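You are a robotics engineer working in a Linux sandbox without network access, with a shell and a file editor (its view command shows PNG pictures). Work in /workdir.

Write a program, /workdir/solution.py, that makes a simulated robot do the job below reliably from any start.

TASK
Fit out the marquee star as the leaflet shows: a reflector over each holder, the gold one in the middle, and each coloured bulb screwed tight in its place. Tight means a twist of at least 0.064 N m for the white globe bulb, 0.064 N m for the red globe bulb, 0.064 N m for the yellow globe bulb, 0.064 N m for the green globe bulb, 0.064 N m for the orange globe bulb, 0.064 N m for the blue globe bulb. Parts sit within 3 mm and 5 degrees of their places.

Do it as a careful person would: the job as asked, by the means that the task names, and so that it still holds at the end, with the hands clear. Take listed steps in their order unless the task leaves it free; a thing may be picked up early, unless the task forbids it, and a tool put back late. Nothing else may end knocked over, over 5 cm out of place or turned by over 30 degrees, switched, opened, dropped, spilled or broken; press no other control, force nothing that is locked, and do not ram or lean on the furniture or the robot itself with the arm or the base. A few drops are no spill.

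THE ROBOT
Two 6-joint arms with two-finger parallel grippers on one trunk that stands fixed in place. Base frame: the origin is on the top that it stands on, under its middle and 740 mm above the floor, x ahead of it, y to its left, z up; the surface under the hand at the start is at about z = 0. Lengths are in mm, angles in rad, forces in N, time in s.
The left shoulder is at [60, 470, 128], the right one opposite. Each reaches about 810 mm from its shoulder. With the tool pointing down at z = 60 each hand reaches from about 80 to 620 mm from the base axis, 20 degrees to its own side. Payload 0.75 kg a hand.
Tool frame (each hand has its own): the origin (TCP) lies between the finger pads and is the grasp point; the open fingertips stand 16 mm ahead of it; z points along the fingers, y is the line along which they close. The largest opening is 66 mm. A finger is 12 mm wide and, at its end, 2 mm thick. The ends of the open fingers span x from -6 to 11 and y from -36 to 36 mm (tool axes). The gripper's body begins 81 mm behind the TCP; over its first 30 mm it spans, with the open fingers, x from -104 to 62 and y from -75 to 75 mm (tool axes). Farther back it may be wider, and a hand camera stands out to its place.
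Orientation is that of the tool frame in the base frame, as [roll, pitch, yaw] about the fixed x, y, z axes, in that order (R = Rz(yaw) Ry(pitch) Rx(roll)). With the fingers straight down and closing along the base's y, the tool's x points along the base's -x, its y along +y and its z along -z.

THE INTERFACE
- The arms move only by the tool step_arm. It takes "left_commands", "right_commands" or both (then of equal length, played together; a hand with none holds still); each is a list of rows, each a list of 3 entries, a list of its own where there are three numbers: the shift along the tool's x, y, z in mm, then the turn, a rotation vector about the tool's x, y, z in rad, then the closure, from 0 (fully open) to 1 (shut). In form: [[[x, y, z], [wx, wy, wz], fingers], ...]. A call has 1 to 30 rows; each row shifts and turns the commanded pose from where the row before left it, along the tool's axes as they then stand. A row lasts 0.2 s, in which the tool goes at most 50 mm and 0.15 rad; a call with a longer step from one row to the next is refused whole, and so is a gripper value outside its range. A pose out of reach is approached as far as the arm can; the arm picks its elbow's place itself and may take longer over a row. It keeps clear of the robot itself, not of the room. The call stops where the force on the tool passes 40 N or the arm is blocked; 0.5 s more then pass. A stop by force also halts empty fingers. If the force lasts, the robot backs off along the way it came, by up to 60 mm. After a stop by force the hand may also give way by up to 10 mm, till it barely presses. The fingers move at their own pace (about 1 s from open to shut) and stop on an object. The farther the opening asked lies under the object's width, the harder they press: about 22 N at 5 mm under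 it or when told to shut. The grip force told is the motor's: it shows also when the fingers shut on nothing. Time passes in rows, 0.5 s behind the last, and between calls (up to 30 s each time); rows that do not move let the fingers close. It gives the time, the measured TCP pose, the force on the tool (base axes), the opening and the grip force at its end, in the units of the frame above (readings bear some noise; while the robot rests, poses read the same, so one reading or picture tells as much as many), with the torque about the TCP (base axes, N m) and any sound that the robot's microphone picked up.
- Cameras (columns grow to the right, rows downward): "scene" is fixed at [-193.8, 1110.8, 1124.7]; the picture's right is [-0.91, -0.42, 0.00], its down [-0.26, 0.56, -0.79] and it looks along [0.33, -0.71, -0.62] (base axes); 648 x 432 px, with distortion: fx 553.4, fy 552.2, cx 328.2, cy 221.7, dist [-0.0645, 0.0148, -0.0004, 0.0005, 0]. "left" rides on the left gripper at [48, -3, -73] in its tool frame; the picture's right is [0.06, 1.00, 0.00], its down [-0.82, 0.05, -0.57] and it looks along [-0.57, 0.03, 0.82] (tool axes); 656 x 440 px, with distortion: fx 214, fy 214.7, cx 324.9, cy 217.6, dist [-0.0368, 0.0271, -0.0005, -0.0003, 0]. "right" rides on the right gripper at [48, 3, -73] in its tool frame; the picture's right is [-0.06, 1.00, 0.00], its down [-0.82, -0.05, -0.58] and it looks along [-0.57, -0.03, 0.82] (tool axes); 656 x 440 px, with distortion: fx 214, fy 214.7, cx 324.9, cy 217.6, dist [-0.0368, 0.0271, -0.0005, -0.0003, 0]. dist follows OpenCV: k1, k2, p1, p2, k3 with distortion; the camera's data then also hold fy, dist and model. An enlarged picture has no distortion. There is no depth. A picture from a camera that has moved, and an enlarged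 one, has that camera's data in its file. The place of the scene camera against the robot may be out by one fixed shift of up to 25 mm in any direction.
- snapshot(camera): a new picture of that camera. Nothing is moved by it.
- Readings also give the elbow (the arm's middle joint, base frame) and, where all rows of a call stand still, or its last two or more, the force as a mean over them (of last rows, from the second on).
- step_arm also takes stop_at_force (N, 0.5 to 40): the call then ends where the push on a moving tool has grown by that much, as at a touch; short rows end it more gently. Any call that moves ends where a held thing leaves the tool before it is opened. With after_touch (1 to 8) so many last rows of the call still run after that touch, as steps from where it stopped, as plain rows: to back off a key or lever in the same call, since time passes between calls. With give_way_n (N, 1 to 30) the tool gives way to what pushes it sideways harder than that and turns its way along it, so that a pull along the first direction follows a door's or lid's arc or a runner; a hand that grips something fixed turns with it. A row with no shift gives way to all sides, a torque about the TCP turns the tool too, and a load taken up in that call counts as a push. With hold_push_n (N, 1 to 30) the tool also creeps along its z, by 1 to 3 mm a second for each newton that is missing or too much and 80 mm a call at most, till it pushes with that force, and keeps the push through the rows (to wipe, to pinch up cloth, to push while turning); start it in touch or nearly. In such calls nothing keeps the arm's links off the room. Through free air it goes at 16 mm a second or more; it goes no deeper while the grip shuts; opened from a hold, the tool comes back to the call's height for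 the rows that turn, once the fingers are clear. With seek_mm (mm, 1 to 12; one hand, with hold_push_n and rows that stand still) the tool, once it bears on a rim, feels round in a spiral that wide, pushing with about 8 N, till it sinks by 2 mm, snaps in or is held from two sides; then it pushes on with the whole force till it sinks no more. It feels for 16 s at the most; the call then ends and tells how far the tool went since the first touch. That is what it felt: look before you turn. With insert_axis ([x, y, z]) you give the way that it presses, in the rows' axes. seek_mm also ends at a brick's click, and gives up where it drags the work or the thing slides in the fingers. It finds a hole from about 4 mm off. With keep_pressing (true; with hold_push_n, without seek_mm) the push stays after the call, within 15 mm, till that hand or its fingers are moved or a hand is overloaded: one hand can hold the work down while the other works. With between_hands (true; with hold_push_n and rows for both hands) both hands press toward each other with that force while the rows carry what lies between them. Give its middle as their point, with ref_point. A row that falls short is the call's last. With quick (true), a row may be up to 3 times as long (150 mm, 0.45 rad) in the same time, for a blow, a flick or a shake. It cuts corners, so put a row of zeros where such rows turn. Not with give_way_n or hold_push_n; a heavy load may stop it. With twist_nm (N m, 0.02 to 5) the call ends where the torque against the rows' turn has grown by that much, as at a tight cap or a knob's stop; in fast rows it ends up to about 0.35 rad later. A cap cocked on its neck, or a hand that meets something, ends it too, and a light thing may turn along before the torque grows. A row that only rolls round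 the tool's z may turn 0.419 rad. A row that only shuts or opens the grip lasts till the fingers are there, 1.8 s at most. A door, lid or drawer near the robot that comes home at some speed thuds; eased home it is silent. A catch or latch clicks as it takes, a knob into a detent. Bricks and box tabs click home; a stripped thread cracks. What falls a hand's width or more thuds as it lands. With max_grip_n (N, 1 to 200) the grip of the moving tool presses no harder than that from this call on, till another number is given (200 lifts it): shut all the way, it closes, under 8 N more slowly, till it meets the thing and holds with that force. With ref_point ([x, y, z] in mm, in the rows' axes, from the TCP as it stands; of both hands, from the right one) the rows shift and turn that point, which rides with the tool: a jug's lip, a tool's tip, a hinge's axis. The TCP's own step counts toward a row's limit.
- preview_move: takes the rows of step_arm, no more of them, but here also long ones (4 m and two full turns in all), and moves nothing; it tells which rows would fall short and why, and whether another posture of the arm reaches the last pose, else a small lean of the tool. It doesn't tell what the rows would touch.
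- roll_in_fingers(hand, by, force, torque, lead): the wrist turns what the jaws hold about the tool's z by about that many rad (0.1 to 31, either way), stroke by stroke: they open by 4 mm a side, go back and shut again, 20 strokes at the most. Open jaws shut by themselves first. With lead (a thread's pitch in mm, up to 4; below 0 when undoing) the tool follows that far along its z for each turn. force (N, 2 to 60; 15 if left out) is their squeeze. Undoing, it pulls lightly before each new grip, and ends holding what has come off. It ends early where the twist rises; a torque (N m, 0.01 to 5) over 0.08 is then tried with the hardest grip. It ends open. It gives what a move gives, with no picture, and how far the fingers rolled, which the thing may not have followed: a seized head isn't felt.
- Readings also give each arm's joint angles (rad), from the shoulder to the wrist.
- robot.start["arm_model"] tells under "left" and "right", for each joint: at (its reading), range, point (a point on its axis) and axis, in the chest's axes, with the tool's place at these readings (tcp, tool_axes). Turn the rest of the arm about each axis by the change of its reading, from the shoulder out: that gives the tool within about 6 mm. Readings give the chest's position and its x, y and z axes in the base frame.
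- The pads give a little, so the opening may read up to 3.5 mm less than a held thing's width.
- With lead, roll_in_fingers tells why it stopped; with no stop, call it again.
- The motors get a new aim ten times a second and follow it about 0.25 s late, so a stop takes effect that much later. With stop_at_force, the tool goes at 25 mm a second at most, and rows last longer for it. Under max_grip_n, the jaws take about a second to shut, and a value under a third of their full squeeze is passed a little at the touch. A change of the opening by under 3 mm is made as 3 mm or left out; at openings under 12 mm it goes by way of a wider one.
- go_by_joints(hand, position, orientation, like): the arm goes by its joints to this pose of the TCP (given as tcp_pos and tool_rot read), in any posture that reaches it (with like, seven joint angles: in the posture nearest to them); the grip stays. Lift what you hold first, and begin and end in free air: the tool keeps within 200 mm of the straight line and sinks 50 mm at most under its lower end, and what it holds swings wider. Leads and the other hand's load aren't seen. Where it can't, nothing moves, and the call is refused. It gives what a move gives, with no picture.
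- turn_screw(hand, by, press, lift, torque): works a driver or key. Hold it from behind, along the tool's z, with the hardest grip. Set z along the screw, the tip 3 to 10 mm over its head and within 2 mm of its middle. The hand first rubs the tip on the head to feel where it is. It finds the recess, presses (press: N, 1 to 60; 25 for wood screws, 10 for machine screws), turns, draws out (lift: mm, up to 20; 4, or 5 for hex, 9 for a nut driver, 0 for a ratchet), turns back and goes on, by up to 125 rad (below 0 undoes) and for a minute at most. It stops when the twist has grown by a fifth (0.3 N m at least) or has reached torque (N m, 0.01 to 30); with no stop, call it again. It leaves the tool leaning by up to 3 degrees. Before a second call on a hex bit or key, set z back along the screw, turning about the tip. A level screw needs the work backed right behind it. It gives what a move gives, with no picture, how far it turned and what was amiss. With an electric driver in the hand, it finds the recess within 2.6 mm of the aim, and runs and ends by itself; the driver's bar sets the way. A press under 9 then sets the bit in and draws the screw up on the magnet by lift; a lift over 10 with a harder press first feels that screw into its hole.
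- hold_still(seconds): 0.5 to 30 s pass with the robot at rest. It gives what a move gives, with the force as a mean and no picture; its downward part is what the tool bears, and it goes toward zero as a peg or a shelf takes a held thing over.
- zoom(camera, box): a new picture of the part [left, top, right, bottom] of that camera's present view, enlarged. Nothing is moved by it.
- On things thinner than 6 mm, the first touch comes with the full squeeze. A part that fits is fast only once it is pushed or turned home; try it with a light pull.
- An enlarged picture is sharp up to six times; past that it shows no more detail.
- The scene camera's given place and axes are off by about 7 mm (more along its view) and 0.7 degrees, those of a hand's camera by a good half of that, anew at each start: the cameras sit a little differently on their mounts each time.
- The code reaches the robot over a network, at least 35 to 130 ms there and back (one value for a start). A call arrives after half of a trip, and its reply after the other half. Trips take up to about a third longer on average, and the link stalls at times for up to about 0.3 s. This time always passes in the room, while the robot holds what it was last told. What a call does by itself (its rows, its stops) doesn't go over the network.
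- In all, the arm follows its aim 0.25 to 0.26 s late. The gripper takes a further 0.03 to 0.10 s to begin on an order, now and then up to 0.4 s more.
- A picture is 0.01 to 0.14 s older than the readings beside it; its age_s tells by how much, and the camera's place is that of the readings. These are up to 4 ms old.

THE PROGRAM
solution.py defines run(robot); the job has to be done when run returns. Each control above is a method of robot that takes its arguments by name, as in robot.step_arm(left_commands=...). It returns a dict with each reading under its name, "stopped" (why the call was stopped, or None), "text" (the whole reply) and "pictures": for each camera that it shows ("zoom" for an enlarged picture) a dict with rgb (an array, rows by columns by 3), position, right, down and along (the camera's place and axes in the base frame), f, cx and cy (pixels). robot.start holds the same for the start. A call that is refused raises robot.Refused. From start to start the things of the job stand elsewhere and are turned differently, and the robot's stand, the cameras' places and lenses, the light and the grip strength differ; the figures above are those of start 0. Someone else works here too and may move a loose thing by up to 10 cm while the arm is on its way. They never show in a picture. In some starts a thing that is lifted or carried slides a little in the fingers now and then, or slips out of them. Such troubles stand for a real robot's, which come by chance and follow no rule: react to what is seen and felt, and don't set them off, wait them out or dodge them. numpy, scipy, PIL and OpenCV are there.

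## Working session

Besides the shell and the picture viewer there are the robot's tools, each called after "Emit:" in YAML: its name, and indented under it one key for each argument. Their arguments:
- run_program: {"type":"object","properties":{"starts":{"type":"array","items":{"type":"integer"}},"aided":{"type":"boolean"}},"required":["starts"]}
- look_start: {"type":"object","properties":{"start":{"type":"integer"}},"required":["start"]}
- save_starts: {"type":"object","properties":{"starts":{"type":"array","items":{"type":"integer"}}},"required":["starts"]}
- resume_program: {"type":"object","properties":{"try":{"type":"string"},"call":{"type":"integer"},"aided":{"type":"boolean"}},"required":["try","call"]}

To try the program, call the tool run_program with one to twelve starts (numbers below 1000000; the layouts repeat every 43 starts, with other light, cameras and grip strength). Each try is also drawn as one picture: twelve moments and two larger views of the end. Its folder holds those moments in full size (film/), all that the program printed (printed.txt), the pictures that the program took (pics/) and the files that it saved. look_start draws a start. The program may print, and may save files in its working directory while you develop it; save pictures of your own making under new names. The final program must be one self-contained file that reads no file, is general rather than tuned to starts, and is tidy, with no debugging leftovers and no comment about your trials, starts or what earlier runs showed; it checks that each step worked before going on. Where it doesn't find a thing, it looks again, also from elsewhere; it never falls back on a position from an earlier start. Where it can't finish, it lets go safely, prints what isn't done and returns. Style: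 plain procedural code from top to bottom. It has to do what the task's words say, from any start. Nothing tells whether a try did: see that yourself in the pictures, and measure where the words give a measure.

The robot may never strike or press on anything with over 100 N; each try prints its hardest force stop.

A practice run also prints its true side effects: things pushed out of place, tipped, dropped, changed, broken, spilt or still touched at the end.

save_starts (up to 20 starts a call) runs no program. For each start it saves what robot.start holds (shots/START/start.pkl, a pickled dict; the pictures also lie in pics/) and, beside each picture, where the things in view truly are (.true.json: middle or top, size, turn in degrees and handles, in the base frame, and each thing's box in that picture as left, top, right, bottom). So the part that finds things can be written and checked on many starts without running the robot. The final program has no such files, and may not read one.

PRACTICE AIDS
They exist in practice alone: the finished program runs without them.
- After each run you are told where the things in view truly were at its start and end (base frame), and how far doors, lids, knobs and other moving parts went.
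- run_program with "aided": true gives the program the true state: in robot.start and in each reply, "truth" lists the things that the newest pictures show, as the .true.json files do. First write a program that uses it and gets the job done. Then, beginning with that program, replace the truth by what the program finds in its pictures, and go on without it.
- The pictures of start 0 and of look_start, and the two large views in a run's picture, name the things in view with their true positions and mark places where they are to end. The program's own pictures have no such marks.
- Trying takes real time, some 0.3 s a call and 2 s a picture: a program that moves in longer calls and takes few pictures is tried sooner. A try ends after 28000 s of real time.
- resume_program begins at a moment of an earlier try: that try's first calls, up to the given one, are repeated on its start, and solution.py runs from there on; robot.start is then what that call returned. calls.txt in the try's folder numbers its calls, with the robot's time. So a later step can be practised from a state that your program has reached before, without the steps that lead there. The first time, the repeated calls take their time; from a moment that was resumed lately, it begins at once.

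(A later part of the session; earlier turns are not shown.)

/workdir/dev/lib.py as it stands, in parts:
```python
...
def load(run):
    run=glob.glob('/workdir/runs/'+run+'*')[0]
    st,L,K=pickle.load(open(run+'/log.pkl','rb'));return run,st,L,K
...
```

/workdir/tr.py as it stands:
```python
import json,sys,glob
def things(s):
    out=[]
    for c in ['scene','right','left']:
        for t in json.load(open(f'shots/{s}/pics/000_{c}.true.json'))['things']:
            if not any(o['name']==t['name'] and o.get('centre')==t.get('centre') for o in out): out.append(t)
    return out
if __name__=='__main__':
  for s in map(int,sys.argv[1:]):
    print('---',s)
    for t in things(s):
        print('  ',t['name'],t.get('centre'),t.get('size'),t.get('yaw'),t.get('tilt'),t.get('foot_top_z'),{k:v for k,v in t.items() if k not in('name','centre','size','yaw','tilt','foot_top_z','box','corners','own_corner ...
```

```bash
cd /workdir; cat src/c_things.py src/d_paths.py
```

```text
# ---------------------------------------------------------------- bulbs and reflectors

# A bulb's origin is the middle of its globe, and its cap points along -z.
GLOBE, COLLAR_RADIUS, COLLAR_END, CAP_RADIUS, CAP_END = 19.5, 8.75, 24.2, 5.85, 35.5
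STANDING_Z = RACK_Z + COLLAR_END - 0.5
# A reflector's origin is the middle of its rim, and its bowl opens along +z.
RIM_OUTER, RIM_INNER, BOWL_DEPTH = 25.0, 22.5, 17.0
# Radius and depth of the rim's two edges, the foot of the inner wall, the hole and the foot of the outer wall.
BOWL_CIRCLES = [(RIM_OUTER, 0), (RIM_INNER, 0), (RIM_INNER, 7.25), (10.5, 13.0), (RIM_OUTER, 9.3)]

BALL = np.concatenate([CIRCLE * np.cos(a) + Z * np.sin(a) for a in np.linspace(-1.4, 1.4, 8)])


def body_of(thing):
    """Convex clouds of points that cover a thing with a little to spare, in its own frame."""
    if thing['kind'] == 'bulb':
        return BALL * (GLOBE + 2.5), np.vstack([CIRCLE * 11 - Z * 20, CIRCLE * 8 - Z * (CAP_END + 1)])
    return (np.vstack([CIRCLE * (RIM_OUTER + 2) + Z * 2, CIRCLE * (RIM_OUTER + 2) - Z * BOWL_DEPTH]),)


def limb(centre, radius, eye, count=48):
    """The outline of a ball as the eye sees it."""
    distance = norm(eye - centre)
    ring = heading(np.linspace(0, 2 * np.pi, count)) * np.sqrt(1 - (radius / distance) ** 2) + Z * radius / distance
    return centre + radius * carry(swing(Z, eye - centre), ring)


def behind_globe(points, eye):
    sight = points - eye
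    return norm(eye + sight * np.clip(-(sight @ eye) / (sight ** 2).sum(-1), 0, 1)[..., None]) < GLOBE + 0.4


def stem_outline(eye):
    """The outline of a bulb's collar and cap for an eye in the bulb's frame; NaN behind the globe."""
    facing, curves = np.arctan2(eye[1], eye[0]), []
    for radius, top, bottom in ((COLLAR_RADIUS, 18.5, COLLAR_END), (CAP_RADIUS, COLLAR_END + 0.5, CAP_END - 2)):
        half = np.arccos(radius / max(np.hypot(eye[0], eye[1]), radius))
        left, right = radius * heading(facing + np.array([-half, half]))
        curves += list(lines(np.array([left - Z * top, right - Z * bottom]),
                             np.array([left - Z * bottom, right - Z * top]), 8))
        arc = np.linspace(-half, half, 8) if eye[2] > -bottom else np.linspace(-half, half - 2 * np.pi, 8)
        curves.append(radius * heading(facing + arc) - Z * bottom)
    curves = np.array(curves)
    curves[behind_globe(curves, eye)] = np.nan
    return curves


def bowl_outline(eye):
    """The circles that a reflector shows to an eye in its frame; NaN where its own wall hides them."""
    ring = heading(np.arctan2(eye[1], eye[0]) + np.linspace(0, 2 * np.pi, 36))
    curves = np.array([ring * radius - Z * depth for radius, depth in BOWL_CIRCLES])
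    at_rim = norm(curves + (eye - curves) * (-curves[..., 2:] / np.maximum(eye[2] - curves[..., 2:], 1)))
    curves[2:4][at_rim[2:4] > RIM_INNER - 0.7] = np.nan
    curves[4][at_rim[4] < RIM_OUTER + 0.7] = np.nan
    return curves


def outline(kind, pose, picture):
    """The edges that a thing at this pose shows in a picture, as entries for fit_edges."""
    camera = inverse(pose) @ picture['pose']
    eye = camera[:3, 3]
    curves = [limb(np.zeros(3), GLOBE, eye)[None], stem_outline(eye)] if kind == 'bulb' else [bowl_outline(eye)]
    return [(picture, any_edge, project(picture, points, camera)) for points in curves]


def fit_thing(kind, pose, pictures, shift, tilt, reaches):
    """Refines a pose that is known to within shift (mm) and tilt (rad); also gives the counts of edge points.

    The pose is that in the last picture; in each of the others it may be a little shifted."""
    def moved(x):
        return frame(x[:3]) @ pose @ frame(rotvec=np.r_[x[3:5], 0])

    def model(x):
        shifts = np.r_[x[5:], 0, 0, 0].reshape(-1, 3)
        return [entry for picture, by in zip(pictures, shifts) for entry in outline(kind, frame(by) @ moved(x), picture)]

    spread = np.r_[np.broadcast_to(shift, 3), tilt, tilt, np.full(3 * len(pictures) - 3, 2.0)]
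    x, _, counts = fit_edges(model, np.zeros(len(spread)), np.diag(spread ** 2), reaches)
    return moved(x), counts.reshape(len(pictures), -1, 2).sum(0)


def grain(image, seen, blur):
    """Which way the edges of an image run, as doubled angles, weak and strong edges counting nearly alike."""
    dx, dy = cv2.Sobel(image, -1, 1, 0) / 8, cv2.Sobel(image, -1, 0, 1) / 8
    doubled = np.dstack([(dx * dx - dy * dy).sum(2), 2 * (dx * dy).sum(2)])
    weight = seen / ((dx * dx + dy * dy).sum(2) + 25)
    return cv2.GaussianBlur(np.float32(doubled * weight[..., None]), (0, 0), blur)


def evidence(picture, pixels, blur):
    """How well curves (..., curve, point, 2) run along the edges of a picture."""
    if ('grain', blur) not in picture:
        picture['grain', blur] = grain(picture['rgb'], clear_view(picture), blur * picture['zoom'])
    x, y = np.moveaxis(curve_normals(pixels), -1, 0)
    local = sample(picture['grain', blur], pixels)
    return np.nansum(local[..., 0] * (x * x - y * y) + local[..., 1] * 2 * x * y, (-1, -2))


def search_reflector(pictures, near, span=14):
    """The pose of a reflector that lies flat or leans near a point, and the share of its edges that were found."""
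    spots = np.mgrid[-span:span + 1:2, -span:span + 1:2, :1].reshape(3, -1).T
    lies = [(height + BOWL_DEPTH, 0, 0) for height in (0, MAT_Z)]
    lies += [(height, tilt * DEG, way * DEG) for height, tilt in ((22.5, 25), (23, 32), (23, 41), (33, 27))
             for way in range(0, 360, 24)]
    rated = []
    for height, tilt, way in lies:
        pose = frame([near[0], near[1], height], heading(way) * tilt)
        score = 0
        for picture in pictures:
            curves = carry(pose, bowl_outline(carry(inverse(pose), picture['pose'][:3, 3]))[:, ::2])
            score = score + evidence(picture, project(picture, curves + spots[:, None, None]), 1.3)
        rated.append((score.max(), frame(spots[score.argmax()]) @ pose))
    rated.sort(key=lambda entry: -entry[0])
    fits = [fit_thing('reflector', pose, pictures, 3, 0.15, (4, 2.5, 1.5, 1, 1)) for _, pose in rated[:5]]
    pose, counts = max(fits, key=lambda fit: fit[1][0, 0])
    return pose, counts[0, 0] / max(counts[0, 1], 60)


# Per bulb colour: the range of hue (degrees) and of saturation.
TINTS = {'white': (-180, 180, 0.0, 0.36), 'red': (-20, 11, 0.65, 1), 'orange': (13, 30, 0.79, 1),
         'yellow': (35, 65, 0.74, 1), 'green': (85, 175, 0.4, 1), 'blue': (-165, -110, 0.6, 1)}


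def has_tint(rgb, colour):
    hsv = cv2.cvtColor(np.float32(rgb).reshape(-1, 1, 3), cv2.COLOR_RGB2HSV).reshape(rgb.shape)
    hue = (hsv[..., 0] + 180) % 360 - 180
    low, high, least, most = TINTS[colour]
    return ((hue > low) & (hue < high) & (hsv[..., 1] >= least) & (hsv[..., 1] <= most)
            & (hsv[..., 2] > (105 if colour == 'white' else 45)))


def globe_likeness(picture, colour, centres):
    """For each centre: the share of a globe's disc with that colour, less the share of a ring round it."""
    if colour not in picture:
        picture[colour] = np.float32(has_tint(picture['rgb'], colour))
    sight = unit(centres - picture['pose'][:3, 3])
    across = unit(np.cross(sight, picture['pose'][:3, 1]))
    rim = CIRCLE[:-1, :1] * across[:, None] + CIRCLE[:-1, 1:2] * np.cross(sight, across)[:, None]
    shares = []
    for points in (np.concatenate([rim[:, ::4] * 0.35, rim * 0.8], 1), rim * 1.25):
        pixels = project(picture, centres[:, None] + GLOBE * points)
        seen = in_view(picture, pixels)
        shares.append(((sample(picture[colour], pixels) * seen).sum(1) / np.maximum(seen.sum(1), 1), seen.mean(1)))
    return np.where(shares[0][1] > 0.6, shares[0][0] - shares[1][0], np.nan)


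def search_globe(picture, colour, near, span=30):
    """The centre of a globe of that colour near a point, and how like a globe it is."""
    centre = np.array([near[0], near[1], 30.0])
    for reach, step, heights in ((span, 4, (GLOBE, GLOBE + MAT_Z, 40, STANDING_Z)), (4, 1, None)):
        spots = np.mgrid[-reach:reach + 1:step, -reach:reach + 1:step, :1].reshape(3, -1).T + centre * [1, 1, 0]
        centres = np.vstack([spots + Z * height for height in heights or [centre[2]]])
        likeness = np.nan_to_num(globe_likeness(picture, colour, centres))
        centre = centres[likeness > likeness.max() - 0.03].mean(0) if heights is None else centres[likeness.argmax()]
    return centre, likeness.max()


def fit_globe(picture, centre, shift):
    x, _, counts = fit_edges(lambda x: [(picture, any_edge, project(picture, limb(x, GLOBE, picture['pose'][:3, 3])[None]))],
                             centre, np.eye(3) * shift ** 2, (5, 3, 1.5, 1))
    return x, counts[0, 0] / max(counts[0, 1], 24)


def search_axis(pictures, centres, colour, axes):
    """The pose of a bulb, with an axis near one of these, whose globe each picture shows at its centre."""
    stem = np.array([[side * radius, 0, -depth] for radius, depth in ((5.5, 21), (3, 27), (3, 31)) for side in (-1, 0, 1)])
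    rated = []
    for axis in axes:
        score = 0
        for picture, centre in zip(pictures, centres):
            pose = frame(centre) @ swing(Z, axis)
            eye = carry(inverse(pose), picture['pose'][:3, 3])
            score += evidence(picture, project(picture, carry(pose, stem_outline(eye))), 1.0)
            points = carry(turn(Z, np.arctan2(eye[1], eye[0]) + np.pi / 2), stem)
            pixels = project(picture, carry(pose, points))
            seen = in_view(picture, pixels) & ~behind_globe(points, eye)
            rgb = sample(picture['rgb'], pixels)
            score += 2 * (seen[:3] * (has_tint(rgb[:3], colour) - 0.7)).sum()
            score -= 1.5 * (seen[3:] * has_tint(rgb[3:], colour)).sum() * (colour != 'white')
        rated.append((score, axis))
    rated.sort(key=lambda entry: -entry[0])
    fits = [fit_thing('bulb', frame(centres[-1]) @ swing(Z, axis), pictures, 1, 0.12, (3, 2, 1.2, 1)) for _, axis in rated[:4]]
    return max(fits, key=lambda fit: fit[1][1, 0] - 0.2 * fit[1][1, 1])


def axes_between(least, most, spacing=8 * DEG):
    """Directions whose tilt from upright lies between two angles."""
    return [heading(way) * np.sin(tilt) + Z * np.cos(tilt) for tilt in np.arange(least, most + 0.01, spacing)
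            for way in np.linspace(0, 2 * np.pi, int(2 * np.pi * np.sin(tilt) / spacing) + 1, endpoint=False)]


# ---------------------------------------------------------------- keeping clear

def box_points(low, high, spacing=16):
    axes = [np.linspace(a, b, int((b - a) / spacing) + 2) for a, b in zip(low, high)]
    points = np.stack(np.meshgrid(*axes), -1).reshape(-1, 3)
    return points[((points == low) | (points == high)).sum(1) >= 2]


# The gripper in the tool frame: its rail, its camera and the box opposite; and one finger, with y from its pad.
GRIPPER_BODY = np.vstack([box_points([-25, -75, -111], [25, 75, -72]), box_points([25, -12, -110], [62, 12, -68]),
                          box_points([-104, -25, -135], [-25, 25, -81])])
FINGER_BODY = np.array([[-2, 0, 16], [9, 0, 17], [-2, 3, 16], [9, 3, 16], [-8, 2, 2], [12, 2, 2], [-5, 9, 2], [11, 9, 2],
                        [-12, 3, -11], [17, 3, -11], [-8, 15, -11], [14, 15, -11], [-21, 5, -35], [25, 5, -35],
                        [-12, 26, -35], [15, 26, -35], [-22, 36, -58], [22, 36, -58]], float)


def arm_balls(hand, q):
    """Centres and radii of balls that cover the forearm and the wrist."""
    _, elbow, wrist, tool = links(hand, q)
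    centres = [np.linspace(elbow[:3, 3], wrist[:3, 3], 6), np.linspace(wrist[:3, 3], carry(tool, -Z * 125), 3)]
    return np.vstack(centres), 40.0


def gripper_points(width):
    finger = FINGER_BODY + Y * width / 2
    return np.vstack([GRIPPER_BODY, finger, finger * [1, -1, 1]])


def box_distance(points, middle, half):
    outside = np.abs(points - middle) - half
    return norm(np.maximum(outside, 0)) + np.minimum(outside.max(-1), 0)


def upright_distance(sideways, above):
    return np.hypot(np.maximum(sideways, 0), np.maximum(above, 0)) + np.minimum(np.maximum(sideways, above), 0)


def star_distance(points):
    """Sideways distance from the star's body, for points in its frame."""
    angle = np.abs((np.arctan2(points[..., 1], points[..., 0]) + 36 * DEG) % (72 * DEG) - 36 * DEG)
    folded = heading(angle) * norm(points[..., :2])[..., None] - STAR_CORNERS[0]
    side = STAR_CORNERS[1] - STAR_CORNERS[0]
    beside = folded - side * np.clip(folded @ side / (side @ side), 0, 1)[..., None]
    return norm(beside) * np.sign(beside @ np.cross(side, Z)) - 5


def thing_distance(thing, points):
    local = carry(inverse(thing['pose']), points)
    radius, height = norm(local[..., :2]), local[..., 2]
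    if thing['kind'] == 'bulb':
        return np.minimum(norm(local) - GLOBE, upright_distance(radius - 8, np.abs(height + 25) - 10.5))
    return upright_distance(radius - RIM_OUTER, np.abs(height + BOWL_DEPTH / 2) - BOWL_DEPTH / 2)


def scene_distance(points, ignore=()):
    """How far points are from the table and all on it; the leaflet and the room beside the board count as solid."""
    on_board, on_star = carry(inverse(placed(BOARD)), points), carry(inverse(placed(STAR)), points)
    height = points[..., 2]
    distances = [height, box_distance(on_board, 0, MAT_HALF + [6, 6, MAT_Z]),
                 upright_distance(star_distance(on_star), height - RIM_Z),
                 upright_distance(norm((on_star[..., None, :] - HOLDERS)[..., :2]).min(-1) - HOLDER_RADIUS,
                                  height - HOLDER_Z),
                 upright_distance(np.abs(on_board[..., 1]) - 250, 0.94 * (172 - on_board[..., 0]) + 0.34 * height),
                 upright_distance(430 - on_board[..., 1], height - 95),
                 norm(points[..., :2]) - 70]
    distances += [box_distance(on_board, rack, RACK_HALF + Z * RACK_Z) for rack in RACKS]
    distances += [thing_distance(thing, points) for thing in things if not any(thing is other for other in ignore)]
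    return np.min(distances, 0)


def clearance(hand, q, width, ignore=(), load=None):
    """The least gap that the arm, and the load that it holds, leave at this posture."""
    tool = true_pose(hand, q)
    points = gripper_points(width)
    if load is not None:
        points = np.vstack([points] + [carry(load['grip'], cloud[::3]) for cloud in body_of(load)])
    points = carry(tool, points)
    centres, radius = arm_balls(hand, q)
    other = HANDS[hand == 'left']
    others = np.vstack([arm_balls(other, arms[other]['q'])[0], carry(true_pose(other), gripper_points(OPEN)[::4])])
    gaps = scene_distance(np.vstack([points, centres]), (*ignore, load))
    gaps[len(points):] -= radius
    between = norm(np.vstack([points[::3], centres])[:, None] - others).min() - 2 * radius
    return min(gaps.min(), between)


def travel(robot, hand, pose, margin=15):
    """Goes to a pose through free air, over what is in the way."""
    arm = arms[hand]
    start, goal = arm['q'], readings_for(hand, pose)

    def gap(q):
        return clearance(hand, q, arm['width'], load=arm['held'])

    needed = min(margin, gap(start) - 1, gap(goal) - 1)
    ways = []
    for rise in (0, 0.08, 0.16, 0.26, 0.38):
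        lift = np.array([0, -rise, 0, 0, 0, 0])
        way = [start + lift, goal + lift, goal] if rise else [goal]
        least = min(gap(q) for a, b in zip([start] + way, way) for q in pieces(hand, a, b, 25))
        ways.append((least, way))
        if least >= needed:
            break
    return drive(robot, hand, max(ways, key=lambda entry: entry[0])[1])


def choose_pose(hand, candidates, margin=10, ignore=()):
    """Of (cost, pose) pairs, the cheapest that the arm reaches with room to spare; None if there is none."""
    rated = []
    for cost, pose in candidates:
        q = readings_for(hand, pose)
        room = joint_room(q)
        if room > 0:
            rated.append((cost + 3 * max(0.3 - room, 0) + 0.1 * np.abs(q - arms[hand]['q']).sum(), q, pose))
    for _, q, pose in sorted(rated, key=lambda entry: entry[0]):
        if clearance(hand, q, arms[hand]['width'], ignore, arms[hand]['held']) > margin:
            return pose
    return None


def outward(hand, point):
    return np.arctan2(*(point - SHOULDER[hand])[1::-1])


def viewpoint(hand, point, distance, roll=0.0, lean=0.0):
    """A pose from which the camera sees a point between and ahead of the fingers."""
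    return choose_pose(hand, [
        (abs(more_lean) * 2 + abs(more_roll) + extra / 40,
         tool_pose(point, outward(hand, point), lean + more_lean) @ frame(-Z * (distance + extra), Z * (roll + more_roll)))
        for more_lean in np.array([0, 10, -10, 20, 30, 45]) * DEG for more_roll in (0, 0.6, -0.6)
        for extra in (0, 30, 60)])


def look(robot, hand, point=None, radius=45):
    """Takes a picture, and an enlarged one of a point; corrects the estimate by them."""
    pictures = [snap(robot, hand)]
    held = arms[hand]['held']
    if held is not None:
        held['pose'] = true_pose(hand) @ held['grip']
    locate(pictures)
    if point is not None:
        pictures.append(enlarge(robot, pictures[0], point, radius))
    return pictures
```

```bash
cd /workdir; cat dev/common.py dev/harness.py dev/lib.py dev/e2.py; cat t15.py; cat t14.py; nproc; free -g
```

```text
def dev_survey(robot):
    wake_arms(robot)
    V={'left':[([310,40,230],-55,10),([300,130,220],-45,0),([270,230,220],-35,-5),([420,200,220],-30,0),([370,290,200],-20,0)],
       'right':[([320,-110,230],50,5),([300,-250,220],40,0),([430,-270,220],25,0),([430,-440,220],0,0),([260,-440,220],0,-5)]}
    drive(robot,'right',[readings_for('right',tool_pose([280,-350,220],30*DEG,0))])
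    PP={}
    for h in HANDS:
        P=PP[h]=[]
        for p,y,l in V[h]:
            drive(robot,h,[readings_for(h,tool_pose(p,y*DEG,l*DEG))]);P.append(snap(robot,h))
        say('mount',calibrate_mount(h,P))
        for p in P: p['pose']=true_pose(h,p['q'])@arms[h]['mount']
        if h=='left': say('star',find_star(P))
        else: locate(P[:1],(45,25,12,6),1)
        for p in P+P: c=locate([p])
    say('world',belief['mean'][50:])
    return PP
def kp(tag,P,*a): keep(tag,[{k:v for k,v in p.items() if k not in('rgb','clear')} for p in P],{h:arms[h]['mount'] for h in HANDS},belief['mean'].copy(),*a)
_as_picture=as_picture
def as_picture(*a,**k):
    p=_as_picture(*a,**k);p['call']=len(_LOG)-1;return p
def dev_truth(robot):
    T=robot.start['truth'];s=[t for t in T if t['name']=='marquee star'][0]
    M=placed(STAR)@frame(-(np.array(s['centre'])-[23.6,0,0])*[1,1,0])
    return [(t['name'].split()[0],'bulb' if 'bulb' in t['name'] else 'reflector',carry(M,t['centre']),t['tilt']) for t in T if 'bulb' in t['name'] or 'reflector' in t['name']]


import pickle as _pickle, time as _time, traceback as _tb
np.set_printoptions(precision=2, suppress=True, linewidth=220)
_OUT = open('out.txt', 'w')
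_LOG = []
_KEEP = []
def say(*a):
    print('[%d %.0f]' % (len(_LOG), arms['left']['reply']['time'] if arms.get('left', {}).get('reply') else 0), *a, file=_OUT, flush=True)
def keep(*a): _KEEP.append((len(_LOG),) + a)
class _Rec:
    def __init__(s, r): s._r = r; s.start = r.start; s.Refused = r.Refused
    def __getattr__(s, name):
        def call(**kw):
            r = getattr(s._r, name)(**kw)
            slim = dict(r)
            if r.get('pictures'): slim['pictures'] = {k: {a: b for a, b in p.items() if a != 'rgb'} for k, p in r['pictures'].items()}
            _LOG.append((name, kw, slim, {h: np.array(arms[h].get('aim', np.zeros(6))) for h in arms}))
            if r.get('stopped'): say('STOPPED', name, r['stopped'])
            return r
        return call
_run = run
def run(robot):
    try: _run(_Rec(robot))
    except Exception: say(_tb.format_exc()); print('CRASH', _tb.format_exc()[-300:])
    _pickle.dump((robot.start, _LOG, _KEEP), open('log.pkl', 'wb'))
import sys,pickle,glob,os
for f in sorted(glob.glob('/workdir/src/*.py')): exec(compile(open(f).read(),f,'exec'))
np.set_printoptions(precision=2,suppress=True,linewidth=220)
def load(run):
    run=glob.glob('/workdir/runs/'+run+'*')[0]
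    st,L,K=pickle.load(open(run+'/log.pkl','rb'));return run,st,L,K
def data_of(run,L,i):
    k,p=list(L[i][2]['pictures'].items())[0]
    F=sorted((f for f in glob.glob(run+'/pics/*.png') if '/000_' not in f),key=lambda f:int(os.path.basename(f).split('_')[0]))
    f=F[sum(len(l[2].get('pictures') or ()) for l in L[:i])];assert k in f,(f,k)
    return dict(p,rgb=cv2.imread(f)[...,::-1].copy())
def grid(ims,cols,out='/workdir/pics/m.png',scale=1):
    h=max(i.shape[0] for i in ims);w=max(i.shape[1] for i in ims);rows=-(-len(ims)//cols)
    W=np.zeros((h*rows,w*cols,3),np.uint8)
    for k,i in enumerate(ims): W[h*(k//cols):h*(k//cols)+i.shape[0],w*(k%cols):w*(k%cols)+i.shape[1]]=i
    cv2.imwrite(out,cv2.resize(W,None,fx=scale,fy=scale,interpolation=cv2.INTER_AREA)[...,::-1])
def dots(im,px,col=(0,255,0),r=1):
    for u in px.reshape(-1,2):
        if np.isfinite(u).all() and abs(u).max()<3000: cv2.circle(im,(int(u[0]*16),int(u[1]*16)),int(16*r),col,-1,cv2.LINE_AA,4)
    return im
def img(p): return np.ascontiguousarray(np.clip(p['rgb'],0,255).astype(np.uint8))
class Fake:
    def __init__(s,st): s.start=st
    def go_by_joints(s,**k): return s.start
def restore(run,L,k):
    """k = keep record from kp -> pictures"""
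    for h in HANDS: arms[h]['mount']=k[3][h]
    belief['mean']=k[4].copy();P=[]
    for m in k[2]:
        p=as_picture(data_of(run,L,m['call']),m['hand'],m['zoom']);p.update(m);P.append(p)
    return P
def show(p,kind=None,pose=None,crop=None):
    im=img(p)
    if pose is not None:
        for _,_,px in outline(kind,pose,p): dots(im,px)
    return im


def run(robot):
    PP=dev_survey(robot);T=dev_truth(robot)
    for h in HANDS: kp('survey',PP[h])
    for h,kind in (('left','reflector'),('right','bulb')):
        for col,k,c,tilt in T:
            if k!=kind: continue
            P=[]
            for roll in (-.8,.8):
                g=viewpoint(h,c,70,roll)
                if g is None: say('noview',col);continue
                travel(robot,h,g);m=miss(h,g);P+=look(robot,h,c);say(col,c,m)
            kp('thing',P,col,k,c,tilt)
        travel(robot,h,tool_pose([280,300 if h=='left' else -380,200],0,0))
exec(open('dev/lib.py').read())
import time
ims=[];F=[]
for rn in ('012_start0','012_start5','012_start6','012_start23'):
    run,st,L,K=load(rn);wake_arms(Fake(st))
    for k in K:
        if k[1]=='thing' and k[6]=='bulb':
            P=restore(run,L,k);t=time.time();C=[];o=[]
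            for a,b in (P[:2],P[2:]):
                c,l=search_globe(a,k[5],k[7]);c,sh=fit_globe(b,c,6);C.append(c);o+=[l,sh]
            pose,n=search_axis([P[1],P[3]],C,k[5],axes_between(0,150*DEG));dt=time.time()-t
            print(rn[9:],k[5][:3],k[8],'tilt %.0f'%(angle_between(pose[:3,2],Z)/DEG),(carry(pose,-Z*8)-k[7]).round(1),(C[0]-C[1]).round(1),'z %.1f'%pose[2,3],np.array(o),n.ravel(),'%.1fs'%dt);F.append((P,pose))
            if k[8]>5: ims.append(show(P[1],'bulb',pose)[30:410,140:520])
grid(ims[:20],5,scale=.8)
pickle.dump([([{k:v for k,v in p.items() if isinstance(k,str)} for p in P[1::2]],pose) for P,pose in F],open('/tmp/bulbs.pkl','wb'))
exec(open('dev/lib.py').read())
import time
from scipy.optimize import least_squares
ims=[];F=[]
for rn in ('012_start0','012_start5','012_start6','012_start23'):
    run,st,L,K=load(rn);wake_arms(Fake(st))
    for k in K:
        if k[1]=='thing' and k[6]=='reflector':
            P=restore(run,L,k);t=time.time();pose,sh=search_reflector([P[1],P[3]],k[7]+[5,-6,0]);dt=time.time()-t
            print(rn[4:],k[5],k[8],'tilt %.1f'%(angle_between(pose[:3,2],Z)/DEG),carry(pose,-Z*8.5)-k[7],'%.2f %.1fs'%(sh,dt));F.append((P,pose))
            if k[8]>5 or k[5]=='gold': ims.append(show(P[1],'reflector',pose)[40:400,140:520])
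grid(ims[:8],4)
for it in range(3):
  S=[]
  for P,pose in F[:18:2]+F[1:2]+F[5:8]:
    pp=[P[1],P[3]];B0=[tuple(b) for b in BOWL_CIRCLES]
    def model(x):
        BOWL_CIRCLES[:]=[(25,0),(B0[1][0]+x[5],0),(B0[2][0]+x[6],B0[2][1]+x[7]),(B0[3][0]+x[8],B0[3][1]+x[9]),(25,B0[4][1]+x[10])]
        m=frame(x[:3])@pose@frame(rotvec=np.r_[x[3:5],0]);o=[e for p in pp for e in outline('reflector',m,p)];BOWL_CIRCLES[:]=B0;return o
    x,c,n=fit_edges(model,np.zeros(11),np.diag([2,2,2,.1,.1,.5,.5,2,.7,2,2])**2,(2.5,1.5,1,1));S.append(np.r_[x[5:],n[:,0].sum()/n[:,1].sum()])
  m=np.median(S,0);print(m,np.std(S,0));BOWL_CIRCLES[:]=[(25,0),(B0[1][0]+m[0],0),(B0[2][0]+m[1],B0[2][1]+m[2]),(B0[3][0]+m[3],B0[3][1]+m[4]),(25,B0[4][1]+m[5])]
print(np.array(BOWL_CIRCLES))
2
               total        used        free      shared  buff/cache   available
Mem:               3           0           3           0           0           3
Swap:              0           0           0
```

View /workdir/start0/pics/000_scene.png

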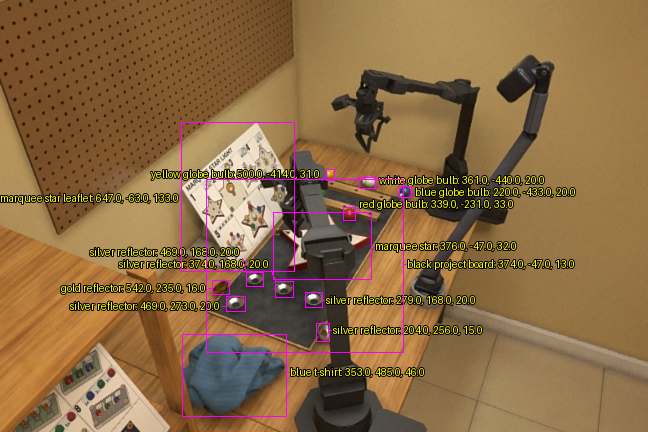

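View /workdir/pics/m.png

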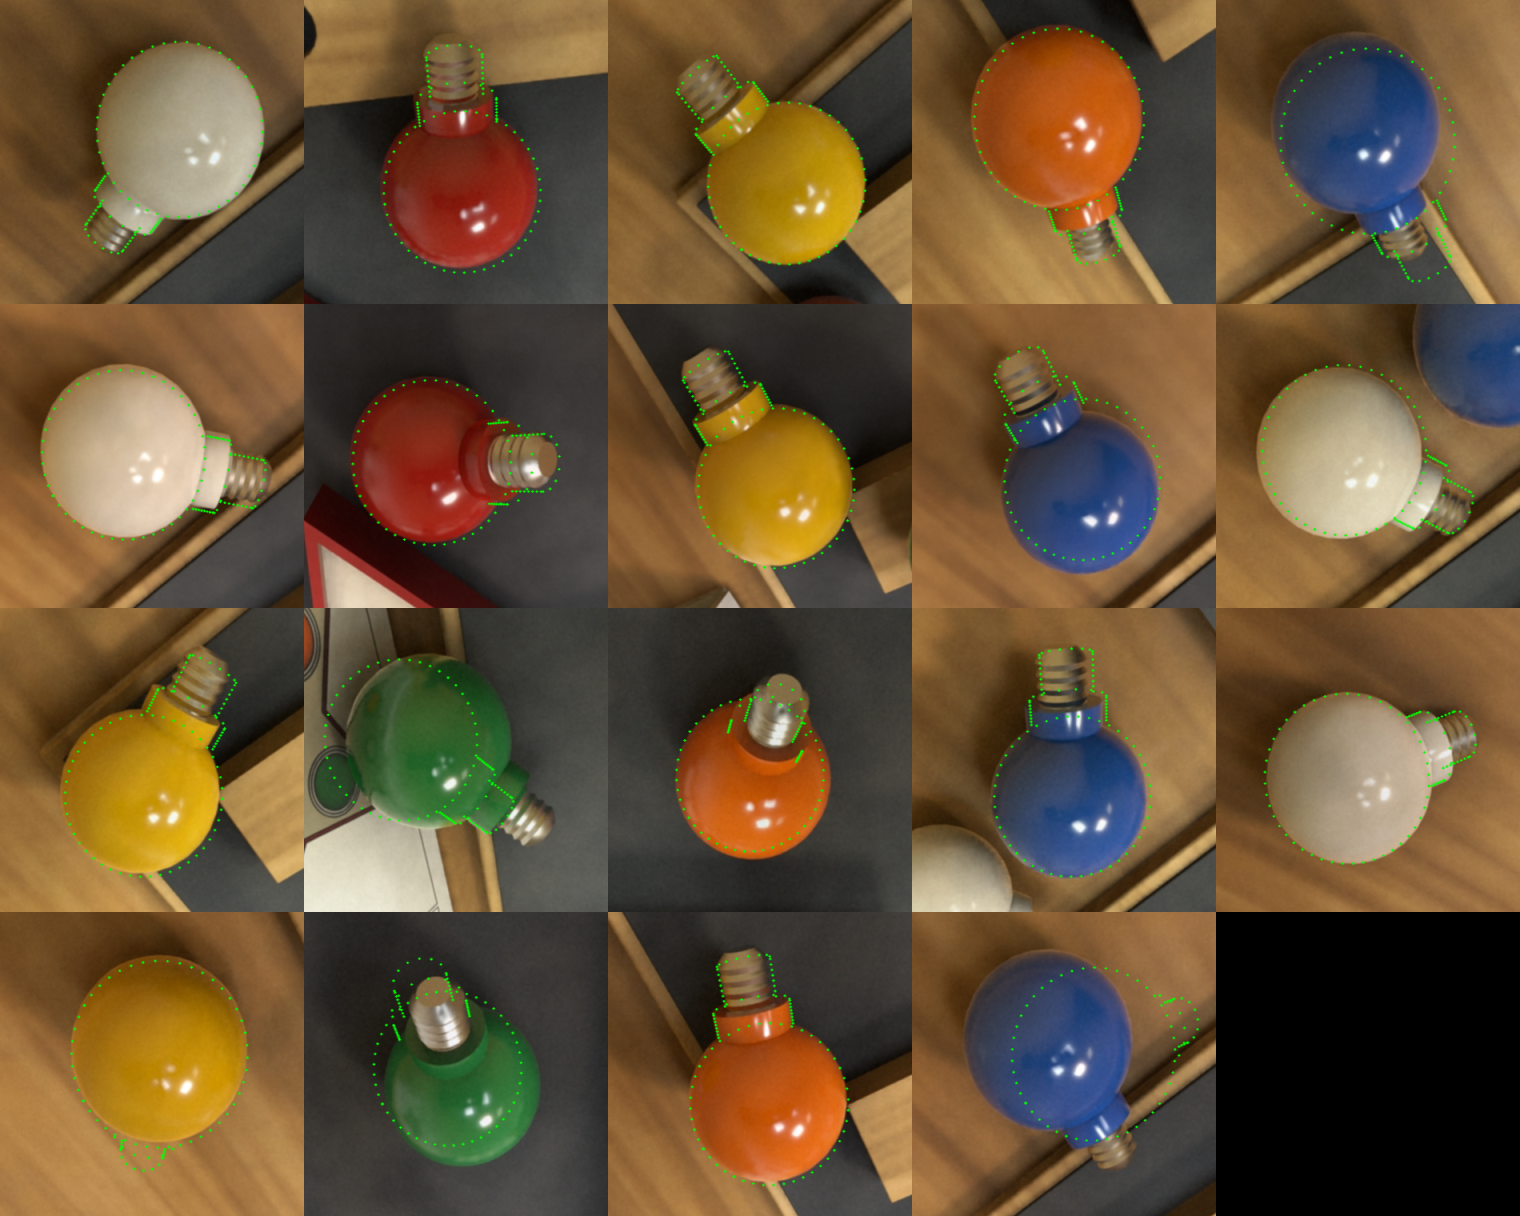

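```bash
cd /workdir; cat tr2.py; python3 tr2.py | head -70; ls runs/012_start0 runs/012_start0/pics | head -30; cat runs/012_start0/out.txt
```

```text
from tr import *
import sys
for s in map(int,sys.argv[1:]):
    T=things(s)
    print('---',s, [ (t['name'][8:],t['centre'],t.get('yaw')) for t in T if t['name'].startswith('marquee')], [(t['name'],t['centre']) for t in T if not any(k in t['name'] for k in ['marquee','bulb','reflector','board'])])
    print('   R',' '.join('%s(%d,%d,%d|t%d)'%(t['name'][0],*t['centre'],t['tilt']) for t in T if 'reflector' in t['name']))
    print('   B',' '.join('%s(%d,%d,%d|t%d)'%(t['name'][0],*t['centre'],t['tilt']) for t in T if 'bulb' in t['name']))
runs/012_start0:
calls.txt
film
film.png
log.pkl
out.txt
pics
printed.txt
solution.py

runs/012_start0/pics:
000_left.json
000_left.png
000_right.json
000_right.png
000_scene.json
000_scene.png
006_left.json
006_left.png
008_left.json
008_left.png
010_left.json
010_left.png
012_left.json
012_left.png
015_left.json
015_left.png
017_right.json
017_right.png
020_right.json
[13 12] mount True
[13 12] star True
[23 23] mount True
[23 23] world [345.18 -46.22  -0.   366.91 -45.62  -0.  ]
[26 26] gold [535.53 235.27  16.  ] [-0.03  0.61 -1.39]
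[29 32] gold [535.53 235.27  16.  ] [-0.21 -2.57  2.25]
[32 37] silver [462.63 273.47  20.  ] [ 1.72 -0.11 -0.84]
[35 41] silver [462.63 273.47  20.  ] [-2.7   1.48  0.47]
[38 44] silver [272.36 168.97  20.  ] [-2.3  -1.43  0.23]
[41 48] silver [272.36 168.97  20.  ] [ 2.37 -0.8  -0.49]
[44 52] silver [367.35 168.72  20.  ] [ 0.38 -0.3   0.72]
[47 57] silver [367.35 168.72  20.  ] [1.43 0.   0.11]
[50 61] silver [462.35 168.47  20.  ] [ 0.47 -0.49 -0.9 ]
[53 65] silver [462.35 168.47  20.  ] [-0.01 -1.06  1.21]
[56 68] silver [197.59 257.17  15.  ] [-3.68  2.44 -1.92]
[59 72] silver [197.59 257.17  15.  ] [ 0.59  0.01 -0.21]
[63 79] white [ 352.74 -439.24   20.  ] [1.98 0.33 3.25]
[66 83] white [ 352.74 -439.24   20.  ] [-1.32 -0.25 -5.18]
[69 89] red [ 331.29 -230.18   33.  ] [1.07 1.55 0.7 ]
[72 93] red [ 331.29 -230.18   33.  ] [-0.01  0.06 -0.12]
[75 96] yellow [ 491.81 -413.61   31.  ] [1.01 1.85 0.82]
[78 100] yellow [ 491.81 -413.61   31.  ] [-1.22 -0.9  -0.6 ]
[81 104] green [ 461.21 -261.53   42.  ] [-1.06  1.15 -1.86]
[84 108] green [ 461.21 -261.53   42.  ] [ 2.82 -0.64  2.98]
[87 113] orange [ 520.99 -344.69   31.  ] [-2.22  0.97 -1.84]
[90 118] orange [ 520.99 -344.69   31.  ] [-0.67 -0.97 -3.32]
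[93 122] blue [ 211.76 -431.87   20.  ] [-2.56  0.31 -3.18]
[96 126] blue [ 211.76 -431.87   20.  ] [1.75 0.01 3.92]
```

```bash
cd /workdir; python3 tr2.py $(seq 0 29) | grep -v '^---' | paste - - | sed 's/   */ /g' | nl -v0 | cut -c1-330
```

```text
     0	 R g(542,235,16|t34) s(469,273,20|t0) s(279,168,20|t0) s(374,168,20|t0) s(469,168,20|t0) s(204,256,15|t29)	 B w(361,-440,20|t90) r(339,-231,33|t100) y(500,-414,31|t90) g(469,-262,42|t0) o(529,-345,31|t90) b(220,-433,20|t90)
     1	 R g(374,273,20|t0) s(469,273,20|t0) s(307,157,20|t0) s(374,168,20|t0) s(469,168,20|t0) s(279,273,20|t0)	 B w(245,-454,20|t90) r(374,-262,42|t0) y(489,-481,17|t64) g(445,-215,31|t90) o(279,-262,42|t0) b(401,-462,20|t90)
     2	 R g(374,273,20|t0) s(469,273,20|t0) s(279,168,20|t0) s(374,168,20|t0) s(469,168,20|t0) s(204,250,15|t29)	 B w(378,-310,31|t90) r(374,-262,42|t0) y(525,-354,30|t90) g(469,-262,42|t0) o(279,-262,42|t0) b(308,-453,20|t90)
     3	 R g(374,273,20|t0) s(543,288,16|t32) s(279,168,20|t0) s(374,168,20|t0) s(469,168,20|t0) s(279,273,20|t0)	 B w(357,-323,31|t90) r(374,-262,42|t0) y(496,-565,16|t64) g(469,-262,42|t0) o(279,-262,42|t0) b(396,-447,20|t90)
     4	 R g(374,273,20|t0) s(469,273,20|t0) s(211,329,15|t25) s(374,168,20|t0) s(469,168,20|t0) s(279,273,20|t0)	 B w(315,-489,16|t64) r(359,-218,28|t64) y(521,-388,30|t90) g(511,-262,33|t99) o(279,-262,42|t0) b(271,-535,17|t64)
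     5	 R g(374,273,20|t0) s(540,308,17|t43) s(216,268,20|t0) s(374,168,20|t0) s(469,168,20|t0) s(279,273,20|t0)	 B w(438,-442,20|t90) r(360,-201,35|t129) y(512,-300,31|t90) g(469,-262,42|t0) o(279,-262,42|t0) b(277,-464,20|t90)
     6	 R g(324,273,20|t0) s(419,273,20|t0) s(229,168,20|t0) s(324,168,20|t0) s(419,168,20|t0) s(155,303,15|t30)	 B w(255,-451,19|t90) r(324,-262,42|t0) y(456,-401,30|t90) g(482,-155,31|t101) o(235,-190,35|t129) b(207,-461,20|t90)
     7	 R g(539,325,15|t26) s(469,273,20|t0) s(204,256,15|t29) s(347,156,20|t0) s(469,168,20|t0) s(279,273,20|t0)	 B w(374,-367,42|t0) r(374,-262,42|t0) g(469,-262,42|t0) o(279,-262,42|t0) b(324,-453,20|t90)
     8	 R g(374,273,20|t0) s(469,273,20|t0) s(279,168,20|t0) s(355,146,20|t0) s(469,168,20|t0) s(279,273,20|t0)	 B w(407,-445,20|t90) r(374,-262,42|t0) y(500,-413,28|t64) g(469,-262,42|t0) o(279,-262,42|t0) b(306,-452,20|t90)
     9	 R g(374,273,20|t0) s(545,233,15|t27) s(202,250,15|t27) s(401,140,20|t0) s(469,168,20|t0) s(279,273,20|t0)	 B w(216,-477,20|t90) r(374,-262,42|t0) y(511,-405,31|t90) g(469,-262,42|t0) o(279,-262,42|t0) b(279,-367,42|t0)
    10	 R g(374,273,20|t0) s(469,273,20|t0) s(279,168,20|t0) s(374,168,20|t0) s(469,168,20|t0) s(279,273,20|t0)	 B w(389,-305,31|t90) r(354,-208,31|t90) y(500,-401,30|t90) g(447,-196,35|t129) o(279,-262,42|t0) b(409,-447,20|t90)
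    11	 R g(374,273,20|t0) s(469,273,20|t0) s(279,168,20|t0) s(394,148,20|t0) s(469,168,20|t0) s(279,273,20|t0)	 B w(381,-439,20|t90) r(374,-262,42|t0) y(591,-366,24|t129) g(524,-250,30|t90) o(279,-262,42|t0) b(279,-367,42|t0)
    12	 R g(374,273,20|t0) s(469,273,20|t0) s(204,269,15|t29) s(374,168,20|t0) s(469,168,20|t0) s(279,273,20|t0)	 B w(436,-442,20|t90) r(374,-262,42|t0) y(518,-378,31|t90) g(469,-262,42|t0) o(311,-215,30|t90) b(296,-461,20|t90)
    13	 R g(374,273,20|t0) s(544,286,15|t29) s(279,168,20|t0) s(374,168,20|t0) s(469,168,20|t0) s(279,273,20|t0)	 B w(407,-447,20|t90) r(374,-262,42|t0) y(511,-333,30|t90) g(469,-262,42|t0) o(309,-221,30|t90) b(275,-449,20|t90)
    14	 R g(203,304,15|t27) s(542,254,16|t34) s(290,147,20|t0) s(379,155,20|t0) s(469,168,20|t0) s(279,273,20|t0)	 B w(374,-367,42|t0) r(374,-262,42|t0) y(527,-402,31|t90) g(534,-212,31|t103) o(279,-262,42|t0) b(365,-462,20|t90)
    15	 R g(545,246,15|t27) s(469,273,20|t0) s(306,144,20|t0) s(374,168,20|t0) s(469,168,20|t0) s(203,305,15|t27)	 B w(374,-367,42|t0) r(374,-262,42|t0) y(511,-395,31|t92) g(469,-262,42|t0) o(279,-262,42|t0) b(288,-463,20|t90)
    16	 R g(374,273,20|t0) s(469,273,20|t0) s(279,168,20|t0) s(374,168,20|t0) s(469,168,20|t0) s(279,273,20|t0)	 B w(357,-304,31|t90) r(395,-225,30|t90) y(517,-367,31|t92) g(523,-254,30|t90) o(274,-229,31|t92) b(199,-452,20|t90)
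    17	 R g(374,273,20|t0) s(469,273,20|t0) s(279,168,20|t0) s(374,168,20|t0) s(495,154,20|t0) s(279,273,20|t0)	 B w(374,-367,42|t0) r(374,-262,42|t0) y(469,-367,42|t0) g(469,-262,42|t0) o(279,-262,42|t0) b(409,-439,19|t90)
    18	 R g(374,273,20|t0) s(469,273,20|t0) s(279,168,20|t0) s(374,168,20|t0) s(440,152,20|t0) s(279,273,20|t0)	 B w(290,-451,20|t90) r(374,-262,42|t0) y(518,-363,31|t92) g(469,-262,42|t0) o(279,-262,42|t0) b(366,-451,20|t90)
    19	 R g(374,273,20|t0) s(469,273,20|t0) s(279,168,20|t0) s(374,168,20|t0) s(469,168,20|t0) s(279,273,20|t0)	 B w(445,-446,20|t90) r(406,-231,32|t98) y(469,-367,42|t0) g(469,-262,42|t0) o(279,-262,42|t0) b(266,-437,20|t90)
    20	 R g(374,273,20|t0) s(544,278,15|t29) s(279,168,20|t0) s(374,168,20|t0) s(469,148,20|t0) s(206,289,16|t34)	 B w(394,-457,20|t90) r(374,-262,42|t0) y(527,-390,30|t90) g(394,-219,27|t64) o(279,-262,42|t0) b(276,-462,20|t90)
    21	 R g(206,261,16|t34) s(469,273,20|t0) s(279,168,20|t0) s(374,168,20|t0) s(469,168,20|t0) s(279,273,20|t0)	 B w(249,-457,16|t64) r(374,-262,42|t0) y(520,-394,35|t129) g(460,-210,35|t129) o(279,-262,42|t0) b(325,-455,20|t90)
    22	 R g(374,273,20|t0) s(469,273,20|t0) s(279,168,20|t0) s(374,168,20|t0) s(472,139,20|t0) s(279,273,20|t0)	 B w(374,-367,42|t0) r(335,-226,31|t90) y(521,-352,31|t90) g(468,-225,30|t90) o(279,-262,42|t0) b(256,-447,20|t90)
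    23	 R g(374,273,20|t0) s(469,273,20|t0) s(290,149,20|t0) s(374,168,20|t0) s(469,168,20|t0) s(279,273,20|t0)	 B w(436,-541,17|t64) r(374,-262,42|t0) y(575,-348,16|t64) g(456,-190,35|t129) o(514,-299,30|t90) b(282,-437,20|t90)
    24	 R g(374,273,20|t0) s(469,273,20|t0) s(279,168,20|t0) s(374,168,20|t0) s(469,168,20|t0) s(544,286,15|t29)	 B w(385,-436,20|t90) r(374,-262,42|t0) y(494,-403,31|t92) g(469,-262,42|t0) o(295,-227,31|t91) b(248,-449,20|t90)
    25	 R g(542,248,16|t35) s(469,273,20|t0) s(279,168,20|t0) s(374,168,20|t0) s(469,168,20|t0) s(279,273,20|t0)	 B w(374,-367,42|t0) r(351,-208,31|t90) y(490,-315,31|t90) g(490,-228,27|t64) o(279,-262,42|t0) b(444,-445,20|t90)
    26	 R g(374,273,20|t0) s(544,260,15|t31) s(280,153,20|t0) s(374,168,20|t0) s(469,168,20|t0) s(279,273,20|t0)	 B w(214,-444,20|t90) r(377,-218,35|t129) y(515,-340,30|t90) g(461,-208,31|t90) o(279,-262,42|t0) b(382,-605,20|t90)
    27	 R g(374,273,20|t0) s(469,273,20|t0) s(279,168,20|t0) s(374,168,20|t0) s(490,147,20|t0) s(279,273,20|t0)	 B w(239,-452,20|t90) r(358,-222,30|t90) y(519,-337,31|t90) g(473,-220,35|t129) o(279,-262,42|t0) b(431,-454,20|t90)
    28	 R g(542,281,16|t35) s(469,273,20|t0) s(279,168,20|t0) s(374,168,20|t0) s(469,168,20|t0) s(279,273,20|t0)	 B w(374,-367,42|t0) r(374,-262,42|t0) y(514,-401,31|t90) g(469,-262,42|t0) o(279,-262,42|t0) b(357,-463,20|t90)
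    29	 R g(533,227,20|t0) s(469,273,20|t0) s(279,168,20|t0) s(374,168,20|t0) s(469,168,20|t0) s(209,332,14|t24)	 B w(223,-434,20|t90) r(374,-262,42|t0) y(469,-367,42|t0) g(469,-262,42|t0) o(561,-418,17|t64) b(279,-367,42|t0)
```

```bash
cd /workdir; cat > t16.py <<'EOF'
exec(open('dev/lib.py').read())
import json
# colour statistics of globes in the start pictures
S={}
for s in range(30):
    st=pickle.load(open('shots/%d/start.pkl'%s,'rb'))
    for cam in ('right',):
        T=json.load(open(glob.glob('shots/%d/pics/*%s.true.json'%(s,cam))[0]))
        T=T if isinstance(T,list) else T.get('things',T)
        rgb=st['pictures'][cam]['rgb']
        for t in T:
            if 'bulb' in t['name']:
                l,tp,r,b=[int(v) for v in t['box']]
                if t['tilt']>5 and t['tilt']<120 and 0: continue
                cx,cy=(l+r)//2,(tp+b)//2;h=max(2,min(r-l,b-tp)//5)
                if cy+h>=440 or cx+h>=656 or cx<h or cy<h: continue
                c=np.median(rgb[cy-h:cy+h+1,cx-h:cx+h+1].reshape(-1,3),0)
                hsv=cv2.cvtColor(np.float32(c).reshape(1,1,3),cv2.COLOR_RGB2HSV).ravel();hsv[0]=(hsv[0]+180)%360-180
                S.setdefault(t['name'].split()[0],[]).append(hsv)
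for k,v in S.items(): print(k,len(v));print(np.percentile(v,[0,10,25,50,75,90,100],0).T)
EOF
python3 t16.py
```

```text
Traceback (most recent call last):
  File "/workdir/t16.py", line 13, in <module>
    l,tp,r,b=[int(v) for v in t['box']]
                              ~^^^^^^^
KeyError: 'box'
```

```bash
cd /workdir; cat tr.py; head -c 1200 shots/3/pics/*right.true.json
```

```text
import json,sys,glob
def things(s):
    out=[]
    for c in ['scene','right','left']:
        for t in json.load(open(f'shots/{s}/pics/000_{c}.true.json'))['things']:
            if not any(o['name']==t['name'] and o.get('centre')==t.get('centre') for o in out): out.append(t)
    return out
if __name__=='__main__':
  for s in map(int,sys.argv[1:]):
    print('---',s)
    for t in things(s):
        print('  ',t['name'],t.get('centre'),t.get('size'),t.get('yaw'),t.get('tilt'),t.get('foot_top_z'),{k:v for k,v in t.items() if k not in('name','centre','size','yaw','tilt','foot_top_z','box','corners','own_corners')} or '')
{"time_s": 0.0, "things": [{"name": "gold reflector", "centre": [374.0, 273.0, 20.0], "size": [50.0, 50.0, 17.0], "yaw": -90.0, "tilt": 0, "foot_top_z": [11.0, 28.0], "box": [587, 122, 646, 159]}, {"name": "silver reflector", "centre": [543.0, 288.0, 16.0], "size": [50.0, 50.0, 17.0], "yaw": 15.0, "tilt": 32, "foot_top_z": [-8.0, 39.0]}, {"name": "silver reflector", "centre": [279.0, 168.0, 20.0], "size": [50.0, 50.0, 17.0], "yaw": -90.0, "tilt": 0, "foot_top_z": [11.0, 28.0], "box": [559, 40, 629, 96]}, {"name": "silver reflector", "centre": [374.0, 168.0, 20.0], "size": [50.0, 50.0, 17.0], "yaw": -90.0, "tilt": 0, "foot_top_z": [11.0, 28.0], "box": [521, 130, 564, 165]}, {"name": "silver reflector", "centre": [469.0, 168.0, 20.0], "size": [50.0, 50.0, 17.0], "yaw": -90.0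, "tilt": 0, "foot_top_z": [11.0, 28.0]}, {"name": "silver reflector", "centre": [279.0, 273.0, 20.0], "size": [50.0, 50.0, 17.0], "yaw": -90.0, "tilt": 0, "foot_top_z": [11.0, 28.0], "box": [653, 11, 769, 85]}, {"name": "white globe bulb", "centre": [357.0, -323.0, 31.0], "size": [39.0, 39.0, 55.0], "yaw": 132.0, "tilt": 90, "foot_top_z": [6.0, 56.0], "box": [205, 143, 244, 172]}, {"name": "red globe bulb", "cent
```

```bash
cd /workdir; sed -i "s/if 'bulb' in t\['name'\]:/if 'bulb' in t['name'] and 'box' in t:/" t16.py; python3 t16.py
```

```text
white 24
[[ 32.    34.5   36.44  39.29  46.55  55.23  64.62]
 [  0.02   0.09   0.12   0.16   0.17   0.18   0.21]
 [190.   196.3  202.25 219.   237.75 247.4  254.  ]]
red 30
[[  3.5    4.91   5.03   5.74   6.31   6.9   21.82]
 [  0.38   0.72   0.73   0.77   0.8    0.84   0.86]
 [ 58.   143.   147.5  167.   179.75 192.7  217.  ]]
yellow 14
[[ 38.49  42.19  42.88  43.91  44.61  45.16  45.37]
 [  0.56   0.79   0.82   0.86   0.88   0.9    0.92]
 [ 94.   164.3  180.5  196.5  213.75 232.9  252.  ]]
green 30
[[120.   121.12 123.05 124.85 127.16 127.95 130.  ]
 [  0.44   0.46   0.48   0.51   0.53   0.55   0.56]
 [ 94.    98.   103.5  121.   128.5  136.   153.  ]]
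orange 29
[[ 20.74  21.35  21.57  22.37  23.6   24.35  25.05]
 [  0.76   0.78   0.78   0.83   0.88   0.9    0.91]
 [169.   190.   196.   210.   225.   237.4  251.  ]]
blue 29
[[-140.   -139.37 -139.09 -138.9  -138.14 -136.86 -136.12]
 [   0.57    0.59    0.61    0.64    0.65    0.66    0.68]
 [ 105.    112.6   122.    131.    140.    159.6   169.  ]]
```

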